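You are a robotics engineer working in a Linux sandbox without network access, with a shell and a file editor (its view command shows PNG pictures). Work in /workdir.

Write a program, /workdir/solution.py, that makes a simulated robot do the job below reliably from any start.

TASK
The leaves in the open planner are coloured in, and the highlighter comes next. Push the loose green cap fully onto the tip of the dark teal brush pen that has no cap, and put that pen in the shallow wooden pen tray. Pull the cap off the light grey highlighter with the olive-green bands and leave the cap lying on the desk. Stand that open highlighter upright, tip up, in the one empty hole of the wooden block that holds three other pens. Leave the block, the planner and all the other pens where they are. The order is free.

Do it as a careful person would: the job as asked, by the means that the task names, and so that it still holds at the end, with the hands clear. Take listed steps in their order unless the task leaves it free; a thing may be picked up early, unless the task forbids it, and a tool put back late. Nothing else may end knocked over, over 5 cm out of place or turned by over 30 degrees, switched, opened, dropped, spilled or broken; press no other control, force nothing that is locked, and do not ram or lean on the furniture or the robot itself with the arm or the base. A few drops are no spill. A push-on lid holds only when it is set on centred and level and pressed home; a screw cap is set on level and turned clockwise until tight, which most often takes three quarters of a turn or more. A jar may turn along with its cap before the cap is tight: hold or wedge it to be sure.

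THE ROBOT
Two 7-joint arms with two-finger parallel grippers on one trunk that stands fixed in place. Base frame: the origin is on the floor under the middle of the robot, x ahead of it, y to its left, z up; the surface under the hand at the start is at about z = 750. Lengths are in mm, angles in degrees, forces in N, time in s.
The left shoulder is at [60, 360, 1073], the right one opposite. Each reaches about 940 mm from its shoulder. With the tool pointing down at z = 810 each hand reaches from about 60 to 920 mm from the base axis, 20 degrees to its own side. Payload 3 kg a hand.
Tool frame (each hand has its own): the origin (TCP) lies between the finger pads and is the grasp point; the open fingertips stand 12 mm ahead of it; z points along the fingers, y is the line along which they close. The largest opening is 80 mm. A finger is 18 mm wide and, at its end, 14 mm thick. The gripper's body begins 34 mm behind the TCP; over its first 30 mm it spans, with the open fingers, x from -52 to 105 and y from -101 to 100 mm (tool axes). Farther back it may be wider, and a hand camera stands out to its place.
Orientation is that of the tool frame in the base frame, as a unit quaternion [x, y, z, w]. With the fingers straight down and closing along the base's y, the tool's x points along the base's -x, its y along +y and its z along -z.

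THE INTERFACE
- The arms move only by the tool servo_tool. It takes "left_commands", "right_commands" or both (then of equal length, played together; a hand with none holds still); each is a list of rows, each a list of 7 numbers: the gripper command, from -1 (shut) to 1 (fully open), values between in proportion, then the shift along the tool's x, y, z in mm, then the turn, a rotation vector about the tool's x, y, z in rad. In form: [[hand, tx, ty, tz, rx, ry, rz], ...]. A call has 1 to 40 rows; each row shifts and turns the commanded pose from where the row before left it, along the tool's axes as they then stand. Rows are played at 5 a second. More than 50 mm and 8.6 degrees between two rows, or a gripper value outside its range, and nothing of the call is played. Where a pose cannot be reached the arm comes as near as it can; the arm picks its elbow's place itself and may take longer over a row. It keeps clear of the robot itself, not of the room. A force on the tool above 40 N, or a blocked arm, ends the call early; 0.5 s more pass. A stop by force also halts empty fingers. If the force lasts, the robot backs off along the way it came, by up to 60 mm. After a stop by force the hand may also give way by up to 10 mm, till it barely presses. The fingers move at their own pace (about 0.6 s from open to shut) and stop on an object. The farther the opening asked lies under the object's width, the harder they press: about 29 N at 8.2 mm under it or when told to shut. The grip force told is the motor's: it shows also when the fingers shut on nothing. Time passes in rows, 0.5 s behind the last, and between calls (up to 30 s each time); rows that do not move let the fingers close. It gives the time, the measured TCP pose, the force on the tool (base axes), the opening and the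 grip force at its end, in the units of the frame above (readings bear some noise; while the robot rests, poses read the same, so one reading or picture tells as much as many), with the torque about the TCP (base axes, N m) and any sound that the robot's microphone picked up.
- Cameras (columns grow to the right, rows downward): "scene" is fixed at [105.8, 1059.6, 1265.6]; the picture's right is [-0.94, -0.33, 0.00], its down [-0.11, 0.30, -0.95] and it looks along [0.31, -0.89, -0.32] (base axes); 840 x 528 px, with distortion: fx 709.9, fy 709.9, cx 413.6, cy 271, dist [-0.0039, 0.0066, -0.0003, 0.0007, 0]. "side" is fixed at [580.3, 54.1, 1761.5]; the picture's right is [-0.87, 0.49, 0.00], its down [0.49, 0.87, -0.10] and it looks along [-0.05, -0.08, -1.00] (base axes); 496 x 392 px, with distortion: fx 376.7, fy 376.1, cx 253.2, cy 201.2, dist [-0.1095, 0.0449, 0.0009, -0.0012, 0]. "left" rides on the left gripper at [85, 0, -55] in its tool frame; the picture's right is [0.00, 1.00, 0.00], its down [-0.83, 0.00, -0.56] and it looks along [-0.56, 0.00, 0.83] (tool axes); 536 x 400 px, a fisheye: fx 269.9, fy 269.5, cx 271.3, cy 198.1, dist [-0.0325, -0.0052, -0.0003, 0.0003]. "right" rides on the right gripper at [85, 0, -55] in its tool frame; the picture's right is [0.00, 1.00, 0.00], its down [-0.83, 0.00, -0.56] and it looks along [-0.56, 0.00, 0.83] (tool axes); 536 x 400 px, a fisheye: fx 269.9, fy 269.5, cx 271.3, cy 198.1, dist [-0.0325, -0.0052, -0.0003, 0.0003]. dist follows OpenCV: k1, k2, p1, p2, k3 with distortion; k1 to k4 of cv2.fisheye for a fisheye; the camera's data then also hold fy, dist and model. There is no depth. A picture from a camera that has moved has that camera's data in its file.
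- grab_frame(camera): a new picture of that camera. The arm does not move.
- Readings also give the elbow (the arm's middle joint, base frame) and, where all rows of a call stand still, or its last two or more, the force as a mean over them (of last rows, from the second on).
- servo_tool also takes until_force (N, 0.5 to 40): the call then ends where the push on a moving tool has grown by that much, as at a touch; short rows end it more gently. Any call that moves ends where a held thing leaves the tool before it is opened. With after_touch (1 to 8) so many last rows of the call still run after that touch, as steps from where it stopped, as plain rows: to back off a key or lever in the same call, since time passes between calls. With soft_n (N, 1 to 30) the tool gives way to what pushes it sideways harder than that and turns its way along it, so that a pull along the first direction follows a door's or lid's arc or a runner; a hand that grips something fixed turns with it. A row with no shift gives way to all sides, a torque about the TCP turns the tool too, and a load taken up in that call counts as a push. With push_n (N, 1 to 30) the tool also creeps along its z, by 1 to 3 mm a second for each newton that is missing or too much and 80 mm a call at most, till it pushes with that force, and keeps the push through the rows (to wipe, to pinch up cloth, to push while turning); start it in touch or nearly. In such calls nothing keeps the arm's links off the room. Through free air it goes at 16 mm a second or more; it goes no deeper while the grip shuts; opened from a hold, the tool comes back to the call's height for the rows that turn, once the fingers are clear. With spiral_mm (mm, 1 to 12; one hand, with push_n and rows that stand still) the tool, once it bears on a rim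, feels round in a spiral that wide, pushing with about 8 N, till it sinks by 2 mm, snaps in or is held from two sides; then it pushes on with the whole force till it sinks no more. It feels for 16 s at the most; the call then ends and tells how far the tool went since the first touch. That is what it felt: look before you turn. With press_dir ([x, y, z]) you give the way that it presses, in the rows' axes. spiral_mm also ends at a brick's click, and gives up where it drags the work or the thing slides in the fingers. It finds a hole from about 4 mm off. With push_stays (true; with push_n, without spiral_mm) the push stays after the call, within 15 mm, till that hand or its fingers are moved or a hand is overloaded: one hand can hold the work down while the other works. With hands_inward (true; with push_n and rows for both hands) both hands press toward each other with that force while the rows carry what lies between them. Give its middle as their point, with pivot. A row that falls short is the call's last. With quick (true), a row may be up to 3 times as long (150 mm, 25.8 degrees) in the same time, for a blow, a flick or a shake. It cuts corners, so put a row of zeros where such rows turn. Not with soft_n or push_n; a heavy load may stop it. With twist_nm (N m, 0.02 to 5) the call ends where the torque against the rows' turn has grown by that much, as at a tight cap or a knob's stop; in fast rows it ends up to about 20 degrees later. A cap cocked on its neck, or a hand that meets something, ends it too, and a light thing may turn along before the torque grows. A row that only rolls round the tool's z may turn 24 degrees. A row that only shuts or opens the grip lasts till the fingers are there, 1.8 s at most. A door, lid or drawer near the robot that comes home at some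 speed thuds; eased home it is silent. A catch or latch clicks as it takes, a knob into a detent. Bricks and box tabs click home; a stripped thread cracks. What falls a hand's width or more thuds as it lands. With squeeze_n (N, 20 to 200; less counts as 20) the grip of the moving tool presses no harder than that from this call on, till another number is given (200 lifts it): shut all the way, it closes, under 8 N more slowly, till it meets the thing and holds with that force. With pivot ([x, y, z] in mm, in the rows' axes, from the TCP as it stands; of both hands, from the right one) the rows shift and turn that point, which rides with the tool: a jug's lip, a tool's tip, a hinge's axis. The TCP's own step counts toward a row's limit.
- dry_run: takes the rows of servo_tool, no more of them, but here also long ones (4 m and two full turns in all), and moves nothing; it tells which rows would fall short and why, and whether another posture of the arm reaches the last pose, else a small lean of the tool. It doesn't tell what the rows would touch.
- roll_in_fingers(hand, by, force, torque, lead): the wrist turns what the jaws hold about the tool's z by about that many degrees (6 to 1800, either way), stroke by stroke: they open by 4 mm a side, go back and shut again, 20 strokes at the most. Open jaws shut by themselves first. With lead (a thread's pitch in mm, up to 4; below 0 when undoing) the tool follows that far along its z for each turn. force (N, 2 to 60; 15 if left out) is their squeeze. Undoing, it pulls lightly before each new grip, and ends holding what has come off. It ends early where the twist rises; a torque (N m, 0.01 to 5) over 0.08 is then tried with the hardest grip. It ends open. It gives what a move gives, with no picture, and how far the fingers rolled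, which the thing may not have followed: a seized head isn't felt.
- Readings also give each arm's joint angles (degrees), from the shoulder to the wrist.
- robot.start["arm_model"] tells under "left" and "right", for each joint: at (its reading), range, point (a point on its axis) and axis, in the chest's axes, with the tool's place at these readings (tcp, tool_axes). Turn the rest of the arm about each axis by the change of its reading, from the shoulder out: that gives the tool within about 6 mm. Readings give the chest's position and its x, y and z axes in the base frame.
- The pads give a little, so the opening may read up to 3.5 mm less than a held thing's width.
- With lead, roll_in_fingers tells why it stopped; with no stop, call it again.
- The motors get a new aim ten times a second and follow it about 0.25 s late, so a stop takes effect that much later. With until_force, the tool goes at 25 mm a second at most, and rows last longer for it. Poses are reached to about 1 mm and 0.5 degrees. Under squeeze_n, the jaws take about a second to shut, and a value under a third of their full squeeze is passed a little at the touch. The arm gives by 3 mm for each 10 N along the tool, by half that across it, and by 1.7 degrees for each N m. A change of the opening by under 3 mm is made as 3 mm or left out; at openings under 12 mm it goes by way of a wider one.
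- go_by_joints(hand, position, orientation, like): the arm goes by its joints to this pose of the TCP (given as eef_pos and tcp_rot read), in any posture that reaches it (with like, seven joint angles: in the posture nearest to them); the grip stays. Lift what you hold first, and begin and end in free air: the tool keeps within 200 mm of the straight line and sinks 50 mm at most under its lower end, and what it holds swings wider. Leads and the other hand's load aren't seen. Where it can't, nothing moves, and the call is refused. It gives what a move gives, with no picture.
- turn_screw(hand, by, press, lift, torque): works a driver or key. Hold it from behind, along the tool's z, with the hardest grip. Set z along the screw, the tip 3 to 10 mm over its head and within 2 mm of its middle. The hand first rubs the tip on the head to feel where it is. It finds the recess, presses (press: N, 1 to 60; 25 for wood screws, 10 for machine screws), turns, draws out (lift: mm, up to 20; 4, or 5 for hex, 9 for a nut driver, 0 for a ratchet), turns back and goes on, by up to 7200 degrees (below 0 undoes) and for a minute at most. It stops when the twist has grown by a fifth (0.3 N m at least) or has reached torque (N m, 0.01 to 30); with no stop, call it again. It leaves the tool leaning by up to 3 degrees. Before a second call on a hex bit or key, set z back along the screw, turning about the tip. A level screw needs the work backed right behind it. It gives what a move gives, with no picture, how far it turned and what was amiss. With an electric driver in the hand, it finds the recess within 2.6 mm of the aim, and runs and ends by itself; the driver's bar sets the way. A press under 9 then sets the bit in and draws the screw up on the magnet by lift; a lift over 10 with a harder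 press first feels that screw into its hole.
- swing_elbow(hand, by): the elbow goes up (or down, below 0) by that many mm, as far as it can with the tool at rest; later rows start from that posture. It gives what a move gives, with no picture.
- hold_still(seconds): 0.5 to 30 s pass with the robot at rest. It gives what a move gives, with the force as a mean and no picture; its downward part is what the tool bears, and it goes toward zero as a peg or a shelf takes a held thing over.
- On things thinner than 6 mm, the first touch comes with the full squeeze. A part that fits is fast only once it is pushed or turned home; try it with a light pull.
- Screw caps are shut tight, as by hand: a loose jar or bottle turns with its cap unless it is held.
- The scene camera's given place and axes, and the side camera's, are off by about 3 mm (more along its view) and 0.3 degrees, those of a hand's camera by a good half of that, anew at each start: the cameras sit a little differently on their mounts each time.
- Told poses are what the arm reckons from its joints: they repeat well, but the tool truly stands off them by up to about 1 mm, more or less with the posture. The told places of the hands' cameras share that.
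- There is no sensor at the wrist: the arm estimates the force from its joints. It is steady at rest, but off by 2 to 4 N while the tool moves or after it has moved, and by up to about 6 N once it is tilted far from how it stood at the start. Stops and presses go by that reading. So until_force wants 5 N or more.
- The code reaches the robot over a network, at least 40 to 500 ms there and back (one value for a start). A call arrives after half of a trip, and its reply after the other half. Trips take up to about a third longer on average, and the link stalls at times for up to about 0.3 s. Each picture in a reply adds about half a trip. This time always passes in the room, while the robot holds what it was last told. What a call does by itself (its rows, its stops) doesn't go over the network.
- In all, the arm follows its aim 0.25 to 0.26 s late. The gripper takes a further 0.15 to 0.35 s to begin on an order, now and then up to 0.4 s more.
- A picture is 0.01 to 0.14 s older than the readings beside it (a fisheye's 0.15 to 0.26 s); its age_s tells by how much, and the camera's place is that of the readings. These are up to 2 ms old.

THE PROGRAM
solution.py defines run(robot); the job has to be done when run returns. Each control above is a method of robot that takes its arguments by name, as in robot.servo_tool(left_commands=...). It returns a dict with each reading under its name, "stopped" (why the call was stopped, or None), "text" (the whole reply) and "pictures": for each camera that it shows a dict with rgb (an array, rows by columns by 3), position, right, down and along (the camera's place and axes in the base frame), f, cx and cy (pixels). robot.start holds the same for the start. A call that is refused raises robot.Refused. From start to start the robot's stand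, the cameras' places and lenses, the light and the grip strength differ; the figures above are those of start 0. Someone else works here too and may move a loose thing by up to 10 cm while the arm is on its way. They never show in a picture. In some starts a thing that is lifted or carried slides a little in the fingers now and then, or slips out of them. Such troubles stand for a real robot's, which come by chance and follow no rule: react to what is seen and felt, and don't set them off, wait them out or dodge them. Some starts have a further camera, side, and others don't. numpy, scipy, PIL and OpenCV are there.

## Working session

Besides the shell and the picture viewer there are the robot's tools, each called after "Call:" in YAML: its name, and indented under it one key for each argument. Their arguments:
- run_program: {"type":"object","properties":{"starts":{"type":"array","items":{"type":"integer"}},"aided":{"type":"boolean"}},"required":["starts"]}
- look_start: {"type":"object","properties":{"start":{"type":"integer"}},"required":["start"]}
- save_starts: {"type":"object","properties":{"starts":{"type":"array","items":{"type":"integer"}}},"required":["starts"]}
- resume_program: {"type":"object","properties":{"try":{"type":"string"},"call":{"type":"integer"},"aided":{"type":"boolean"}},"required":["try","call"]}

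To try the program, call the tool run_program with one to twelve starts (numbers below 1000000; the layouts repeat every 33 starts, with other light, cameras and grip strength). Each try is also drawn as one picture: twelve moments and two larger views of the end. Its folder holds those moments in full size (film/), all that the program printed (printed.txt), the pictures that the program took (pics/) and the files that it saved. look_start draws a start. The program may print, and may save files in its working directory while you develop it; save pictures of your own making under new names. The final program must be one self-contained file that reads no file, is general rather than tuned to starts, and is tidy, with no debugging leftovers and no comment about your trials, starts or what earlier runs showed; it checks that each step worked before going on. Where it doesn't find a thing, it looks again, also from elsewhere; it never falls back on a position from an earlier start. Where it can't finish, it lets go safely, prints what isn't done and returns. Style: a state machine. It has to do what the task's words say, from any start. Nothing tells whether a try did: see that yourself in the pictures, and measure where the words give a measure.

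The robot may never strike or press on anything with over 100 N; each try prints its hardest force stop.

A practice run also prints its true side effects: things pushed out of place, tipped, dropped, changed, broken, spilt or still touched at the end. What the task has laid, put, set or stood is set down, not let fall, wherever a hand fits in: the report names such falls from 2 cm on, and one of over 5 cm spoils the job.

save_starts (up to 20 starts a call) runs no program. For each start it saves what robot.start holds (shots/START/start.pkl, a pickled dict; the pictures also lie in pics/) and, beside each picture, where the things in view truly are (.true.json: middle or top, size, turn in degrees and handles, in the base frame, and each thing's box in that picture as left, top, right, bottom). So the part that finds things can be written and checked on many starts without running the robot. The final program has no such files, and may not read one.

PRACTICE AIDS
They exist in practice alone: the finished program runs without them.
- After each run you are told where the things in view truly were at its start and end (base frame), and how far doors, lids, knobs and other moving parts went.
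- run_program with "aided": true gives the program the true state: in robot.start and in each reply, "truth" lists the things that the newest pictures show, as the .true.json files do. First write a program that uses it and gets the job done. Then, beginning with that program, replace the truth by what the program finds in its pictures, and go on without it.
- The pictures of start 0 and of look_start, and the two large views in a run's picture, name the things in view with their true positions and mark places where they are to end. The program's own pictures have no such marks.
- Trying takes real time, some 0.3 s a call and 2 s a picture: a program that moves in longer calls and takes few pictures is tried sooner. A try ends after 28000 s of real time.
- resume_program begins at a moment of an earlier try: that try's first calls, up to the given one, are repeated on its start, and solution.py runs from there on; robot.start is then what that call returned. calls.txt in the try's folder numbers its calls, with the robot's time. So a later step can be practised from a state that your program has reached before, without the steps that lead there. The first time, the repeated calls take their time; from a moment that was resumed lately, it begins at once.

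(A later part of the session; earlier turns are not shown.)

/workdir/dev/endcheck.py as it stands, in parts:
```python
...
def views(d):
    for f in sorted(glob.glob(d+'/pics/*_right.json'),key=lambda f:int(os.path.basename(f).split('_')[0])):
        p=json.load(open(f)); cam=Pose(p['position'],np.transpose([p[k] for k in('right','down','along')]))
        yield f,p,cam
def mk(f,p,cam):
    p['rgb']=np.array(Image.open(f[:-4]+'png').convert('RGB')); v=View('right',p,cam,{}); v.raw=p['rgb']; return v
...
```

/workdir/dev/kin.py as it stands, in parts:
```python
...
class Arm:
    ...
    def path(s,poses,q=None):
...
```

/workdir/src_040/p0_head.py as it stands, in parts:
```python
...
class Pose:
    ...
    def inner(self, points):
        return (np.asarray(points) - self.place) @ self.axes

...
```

View /workdir/view/a.png

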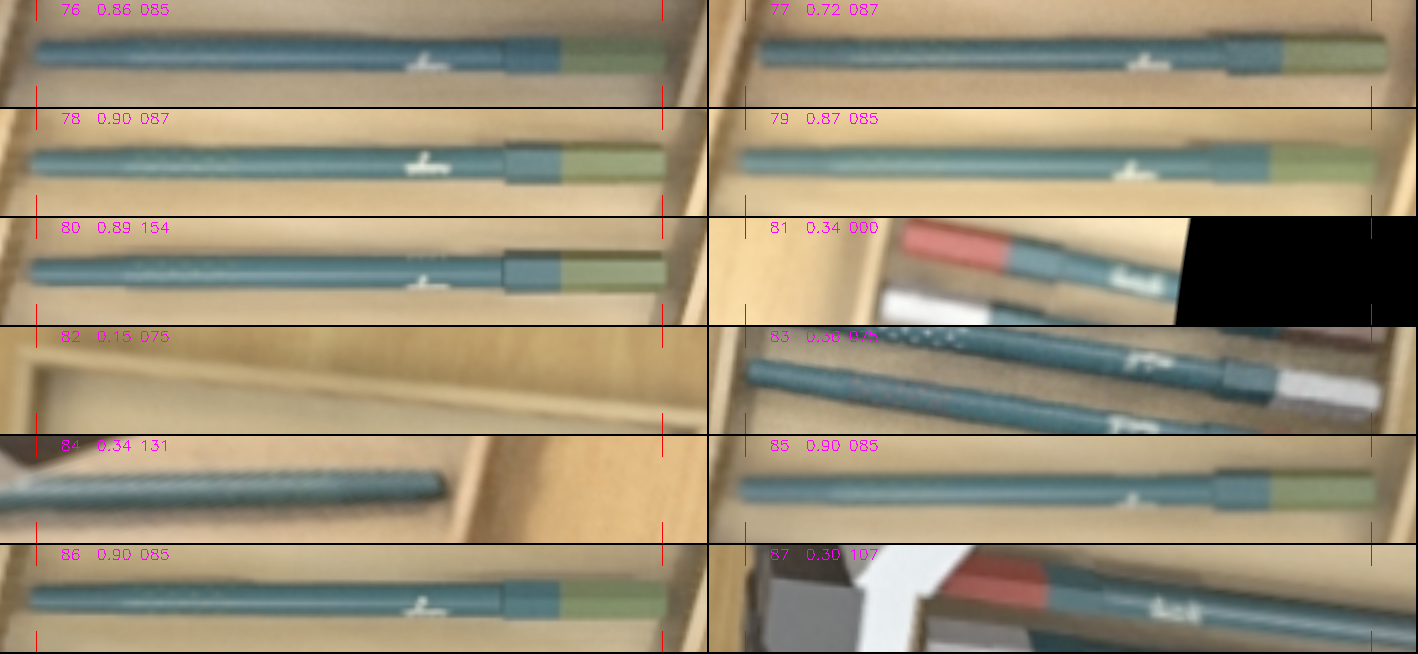

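View /workdir/runs/041_start81/film.png

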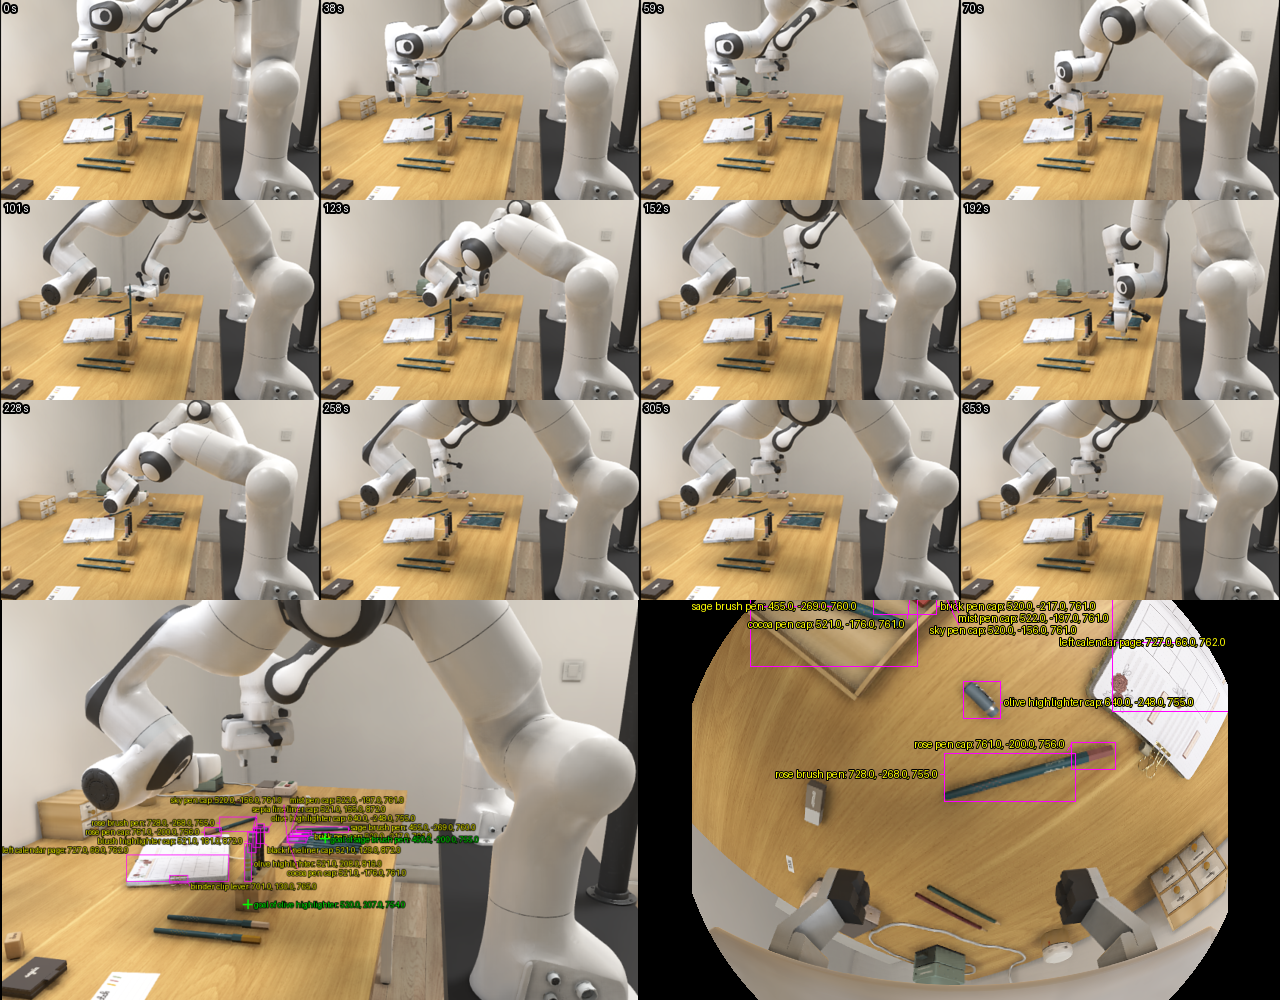

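```bash
cd /workdir && cat dev/endcheck.py; sed -n 60,90p dev/t0.py; ls runs/041_start81/pics | head -80 | tr '\n' ' '
```

```text
"""Rectified top views of the tray's pen and a crop of the block from a try's own pictures (any build)."""
import sys,glob,json,re
exec(open('/workdir/dev/t0.py').read())
from PIL import Image
def views(d):
    for f in sorted(glob.glob(d+'/pics/*_right.json'),key=lambda f:int(os.path.basename(f).split('_')[0])):
        p=json.load(open(f)); cam=Pose(p['position'],np.transpose([p[k] for k in('right','down','along')]))
        yield f,p,cam
def mk(f,p,cam):
    p['rgb']=np.array(Image.open(f[:-4]+'png').convert('RGB')); v=View('right',p,cam,{}); v.raw=p['rgb']; return v
ims=[]
for d in sorted(glob.glob('/workdir/runs/%s_start*'%sys.argv[1]),key=lambda d:int(d.split('start')[1])):
    k=int(d.split('start')[1]); off=np.array([[0,0,0],[-50,-50,0],[-50,0,0]][k%33%3] if k%33<31 else [-50,0,0])
    if len(sys.argv)>2 and str(k) not in sys.argv[2:]: continue
    best=None; c=np.array([505,-220,761.])+off
    for f,p,cam in views(d):
        r=cam.inner(c)
        if r[2]/np.linalg.norm(r)>0.8 and 180<np.linalg.norm(r)<330 and cam.place[2]>930:
            v=mk(f,p,cam)
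            for az in (16,196):
                s=sight(v,Guess(CAPPED_PEN,Pose(c,attitude(az)),(6,6,1,0,1,4)))
                if not best or s.score>best[0].score: best=s,f
    s,f=best; v=s.view
    pts=s.pose.outer(grid(np.arange(-100,112,0.3),np.arange(-16,16,0.3),0)).transpose(1,0,2)
    im=sample(v.raw,v.project(pts))[...,::-1]; im=np.ascontiguousarray((255*(im/255.)**0.7).astype(np.uint8))
    for st in (CAPPED_PEN.rear,CAPPED_PEN.front): x=int((st+100)/0.3); cv2.line(im,(x,0),(x,20),(0,0,255),1); cv2.line(im,(x,86),(x,106),(0,0,255),1)
    cv2.putText(im,'%d  %.2f %s'%(k,s.score,os.path.basename(f)[:3]),(60,14),0,0.5,(255,0,255),1); ims.append(im)
    print(k,'%.2f'%s.score,s.pose.place,os.path.basename(f))
tile(ims,'a',1450)
def V(run,n):
    f=f'/workdir/runs/{run}/v{n:02d}.pkl'; v=load(f); L=pickle.load(open(f,'rb'))['loads']; v.n=n
    for side,l in L.items():
        if l: v.hands[side]=v.hands[side]._replace(load=held(SHAPES[l[0]],side,Pose(l[1],l[2])))
    return v
def groups_of(s):
    g,_=visible_probes(s.view,s.guess,s.pose); P=carrier(s.view,s.guess)*s.pose
    return ' '.join(f"{p.paint[:3]}{'+' if p.weight>0 else '-'}{s.view.paint_at(p.paint,P.outer(p.points)[None]).mean():.2f}" for p in g)
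def tone_of(v):
    logs=np.log(v.rgb+4); tone=np.dstack([-np.diff(logs,axis=2),logs.mean(axis=2)]); glare=v.rgb[...,0]>247
    desk=(np.abs(tone[...,:2]-DESK_TINT)<(0.17,0.25)).all(axis=2)&(tone[...,2]>4)&~glare
    return (tone-(np.median(tone[desk],axis=0)-np.r_[DESK_TINT,0])).astype(np.float32)
def tones(s,st=None):
    g=s.guess; v=s.view; P=carrier(v,g)*s.pose
    st=np.array([(a+b)/2 for a,b,_ in g.shape.paints]) if st is None else st
    t=sample(tone_of(v),v.project(P.outer(g.shape._surface(P.inner(v.camera.place),st,(0,))))[None])[0]
    return ' '.join(f'({x[0]:.2f},{x[1]:.2f},{x[2]:.1f})' for x in t)
def raw(v): return np.ascontiguousarray(v.raw[:,:,::-1])
from PIL import Image
_M=Pose((85,0,-55),np.transpose([[0,1,0],[-0.83,0,-0.56],[-0.56,0,0.83]])); _M.axes=Rotation.from_matrix(_M.axes).as_matrix()
def campose(run,n):
    f=glob.glob('/workdir/runs/%s/pics/%03d_*.json'%(run,n))[0]; p=json.load(open(f)); p['rgb']=np.array(Image.open(f[:-4]+'png').convert('RGB'))
    cam=Pose(p['position'],Rotation.from_matrix(np.transpose([p[k] for k in('right','down','along')])).as_matrix()); return f.split('_')[-1][:-5],p,cam
def P(run,n,other_n,openings,loads={}):
    side,p,cam=campose(run,n); o,_,ocam=campose(run,other_n)
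    hands={side:Hand(cam*_M.inverse(),openings[side],loads.get(side)),o:Hand(ocam*_M.inverse(),openings[o],loads.get(o))}
    v=View(side,p,cam,hands); v.raw=p['rgb']; v.n=n; return v
000_left.json 000_left.png 000_right.json 000_right.png 000_scene.json 000_scene.png 000_side.json 000_side.png 002_left.json 002_left.png 003_right.json 003_right.png 006_left.json 006_left.png 007_right.json 007_right.png 011_right.json 011_right.png 015_right.json 015_right.png 018_right.json 018_right.png 024_right.json 024_right.png 029_left.json 029_left.png 032_left.json 032_left.png 035_left.json 035_left.png 041_left.json 041_left.png 045_right.json 045_right.png 052_left.json 052_left.png 053_right.json 053_right.png 055_left.json 055_left.png 056_right.json 056_right.png 072_right.json 072_right.png 075_right.json 075_right.png 077_right.json 077_right.png 085_right.json 085_right.png 088_left.json 088_left.png 091_left.json 091_left.png 093_left.json 093_left.png 099_left.json 099_left.png 102_left.json 102_left.png 106_left.json 106_left.png 107_right.json 107_right.png 113_left.json 113_left.png 118_right.json 118_right.png 119_right.json 119_right.png 127_right.json 127_right.png 130_right.json 130_right.png 132_right.json 132_right.png 138_right.json 138_right.png 140_right.json 140_right.png 
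```

```bash
cd /workdir && python3 - <<'E'
s=open('dev/endcheck.py').read()
s=s.replace("""; off=np.array([[0,0,0],[-50,-50,0],[-50,0,0]][k%33%3] if k%33<31 else [-50,0,0])""","")
s=s.replace("""    best=None; c=np.array([505,-220,761.])+off
    for f,p,cam in views(d):
        r=cam.inner(c)
        if r[2]/np.linalg.norm(r)>0.8 and 180<np.linalg.norm(r)<330 and cam.place[2]>930:
            v=mk(f,p,cam)
""","""    best=None
    for (f,p,cam),off in product(list(views(d)),([0,0,0],[-50,-50,0],[-50,0,0])):
        c=np.array([505,-220,761.])+off; r=cam.inner(c)
        if r[2]/np.linalg.norm(r)>0.8 and 180<np.linalg.norm(r)<330 and cam.place[2]>930 and int(os.path.basename(f)[:3])>70:
            v=mk(f,p,cam)
""")
open('dev/endcheck.py','w').write(s)
E
time python3 dev/endcheck.py 041
```

```text
76 0.86 [ 454.99 -269.29  759.17] 085_right.json
77 0.72 [ 458.5  -215.83  763.16] 087_right.json
78 0.90 [ 505.49 -224.88  759.99] 087_right.json
79 0.87 [ 452.07 -269.54  759.63] 085_right.json
80 0.89 [ 456.   -219.12  760.36] 154_right.json
81 0.91 [ 456.53 -269.21  760.81] 085_right.json
82 0.89 [ 455.54 -221.58  760.09] 085_right.json
83 0.64 [ 457.72 -269.96  761.27] 085_right.json
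84 0.89 [ 455.7  -221.5   761.47] 085_right.json
85 0.90 [ 455.75 -266.74  761.48] 085_right.json
86 0.90 [ 453.3  -221.2   761.94] 085_right.json
87 0.90 [ 458.13 -267.1   759.57] 086_right.json
real	0m41.021s
user	0m41.025s
sys	0m0.140s
```

View /workdir/view/a.png

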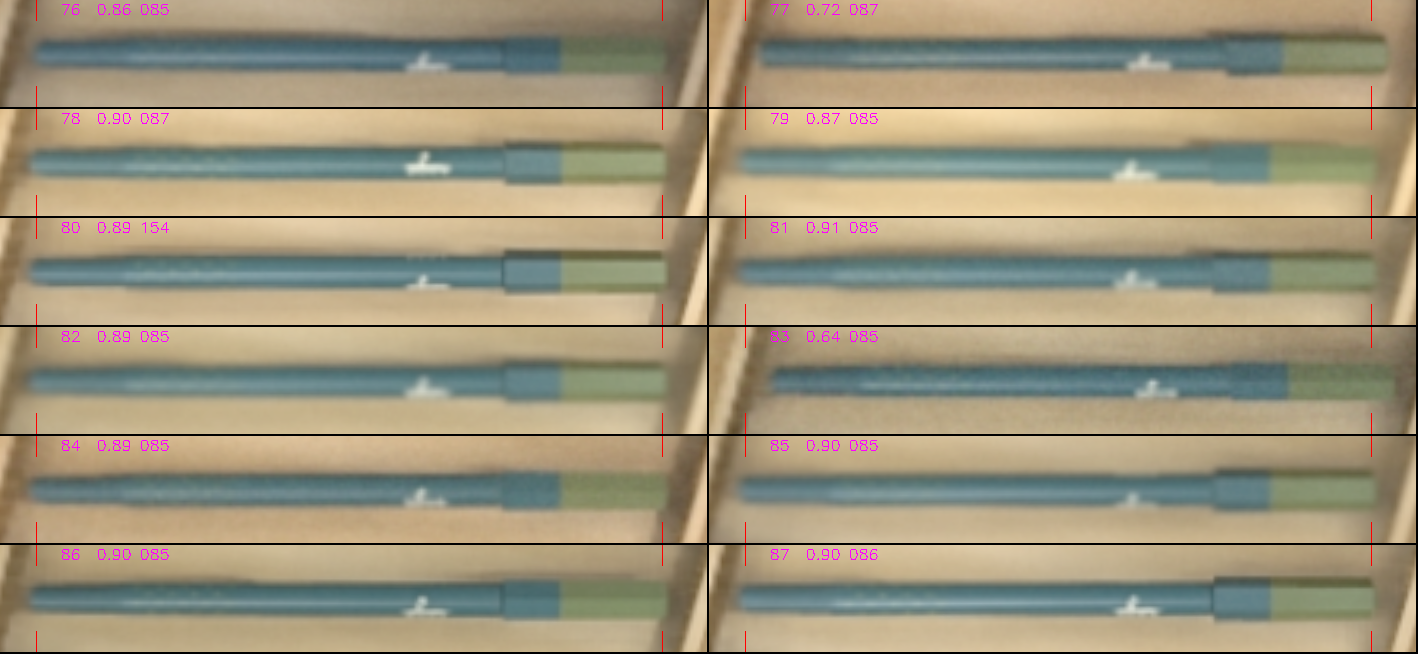

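```bash
cd /workdir && python3 - <<'E'
import ast,re,collections
s=open('solution.py').read(); t=ast.parse(s)
words=collections.Counter(re.findall(r'[A-Za-z_]\w*',s))
defs=set()
for n in ast.walk(t):
    if isinstance(n,(ast.FunctionDef,ast.ClassDef)): defs.add(n.name)
    elif isinstance(n,ast.Name) and isinstance(n.ctx,ast.Store): defs.add(n.id)
    elif isinstance(n,ast.Attribute) and isinstance(n.ctx,ast.Store): defs.add(n.attr)
    elif isinstance(n,ast.alias): defs.add(n.asname or n.name)
print('only once:',[d for d in defs if words[d]<2])
for f in ast.walk(t):
    if isinstance(f,ast.FunctionDef):
        st={n.id for n in ast.walk(f) if isinstance(n,ast.Name) and isinstance(n.ctx,ast.Store)}|{a.arg for a in f.args.args}
        ld={n.id for n in ast.walk(f) if isinstance(n,ast.Name) and isinstance(n.ctx,ast.Load)}
        u=st-ld-{'_','self'}
        if u: print(f.name,u)
E
grep -nE "open\(|pickle|truth|imwrite|print\(|start [0-9]|trial|TODO|debug" solution.py; awk 'length>120' solution.py | wc -l
```

```text
only once: ['__mul__']
probes {'pixel', 'eye', 'lying'}
marks {'eye'}
probes {'pixel', 'lying'}
marks {'eye'}
1038:                print(f"Trouble while trying to {self.step.aim}: {trouble}")
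1043:                print("Not done:", step.aim)
1047:    def is_open(self, step):
1055:        steps = [step for step in STEPS if self.is_open(step)]
0
```

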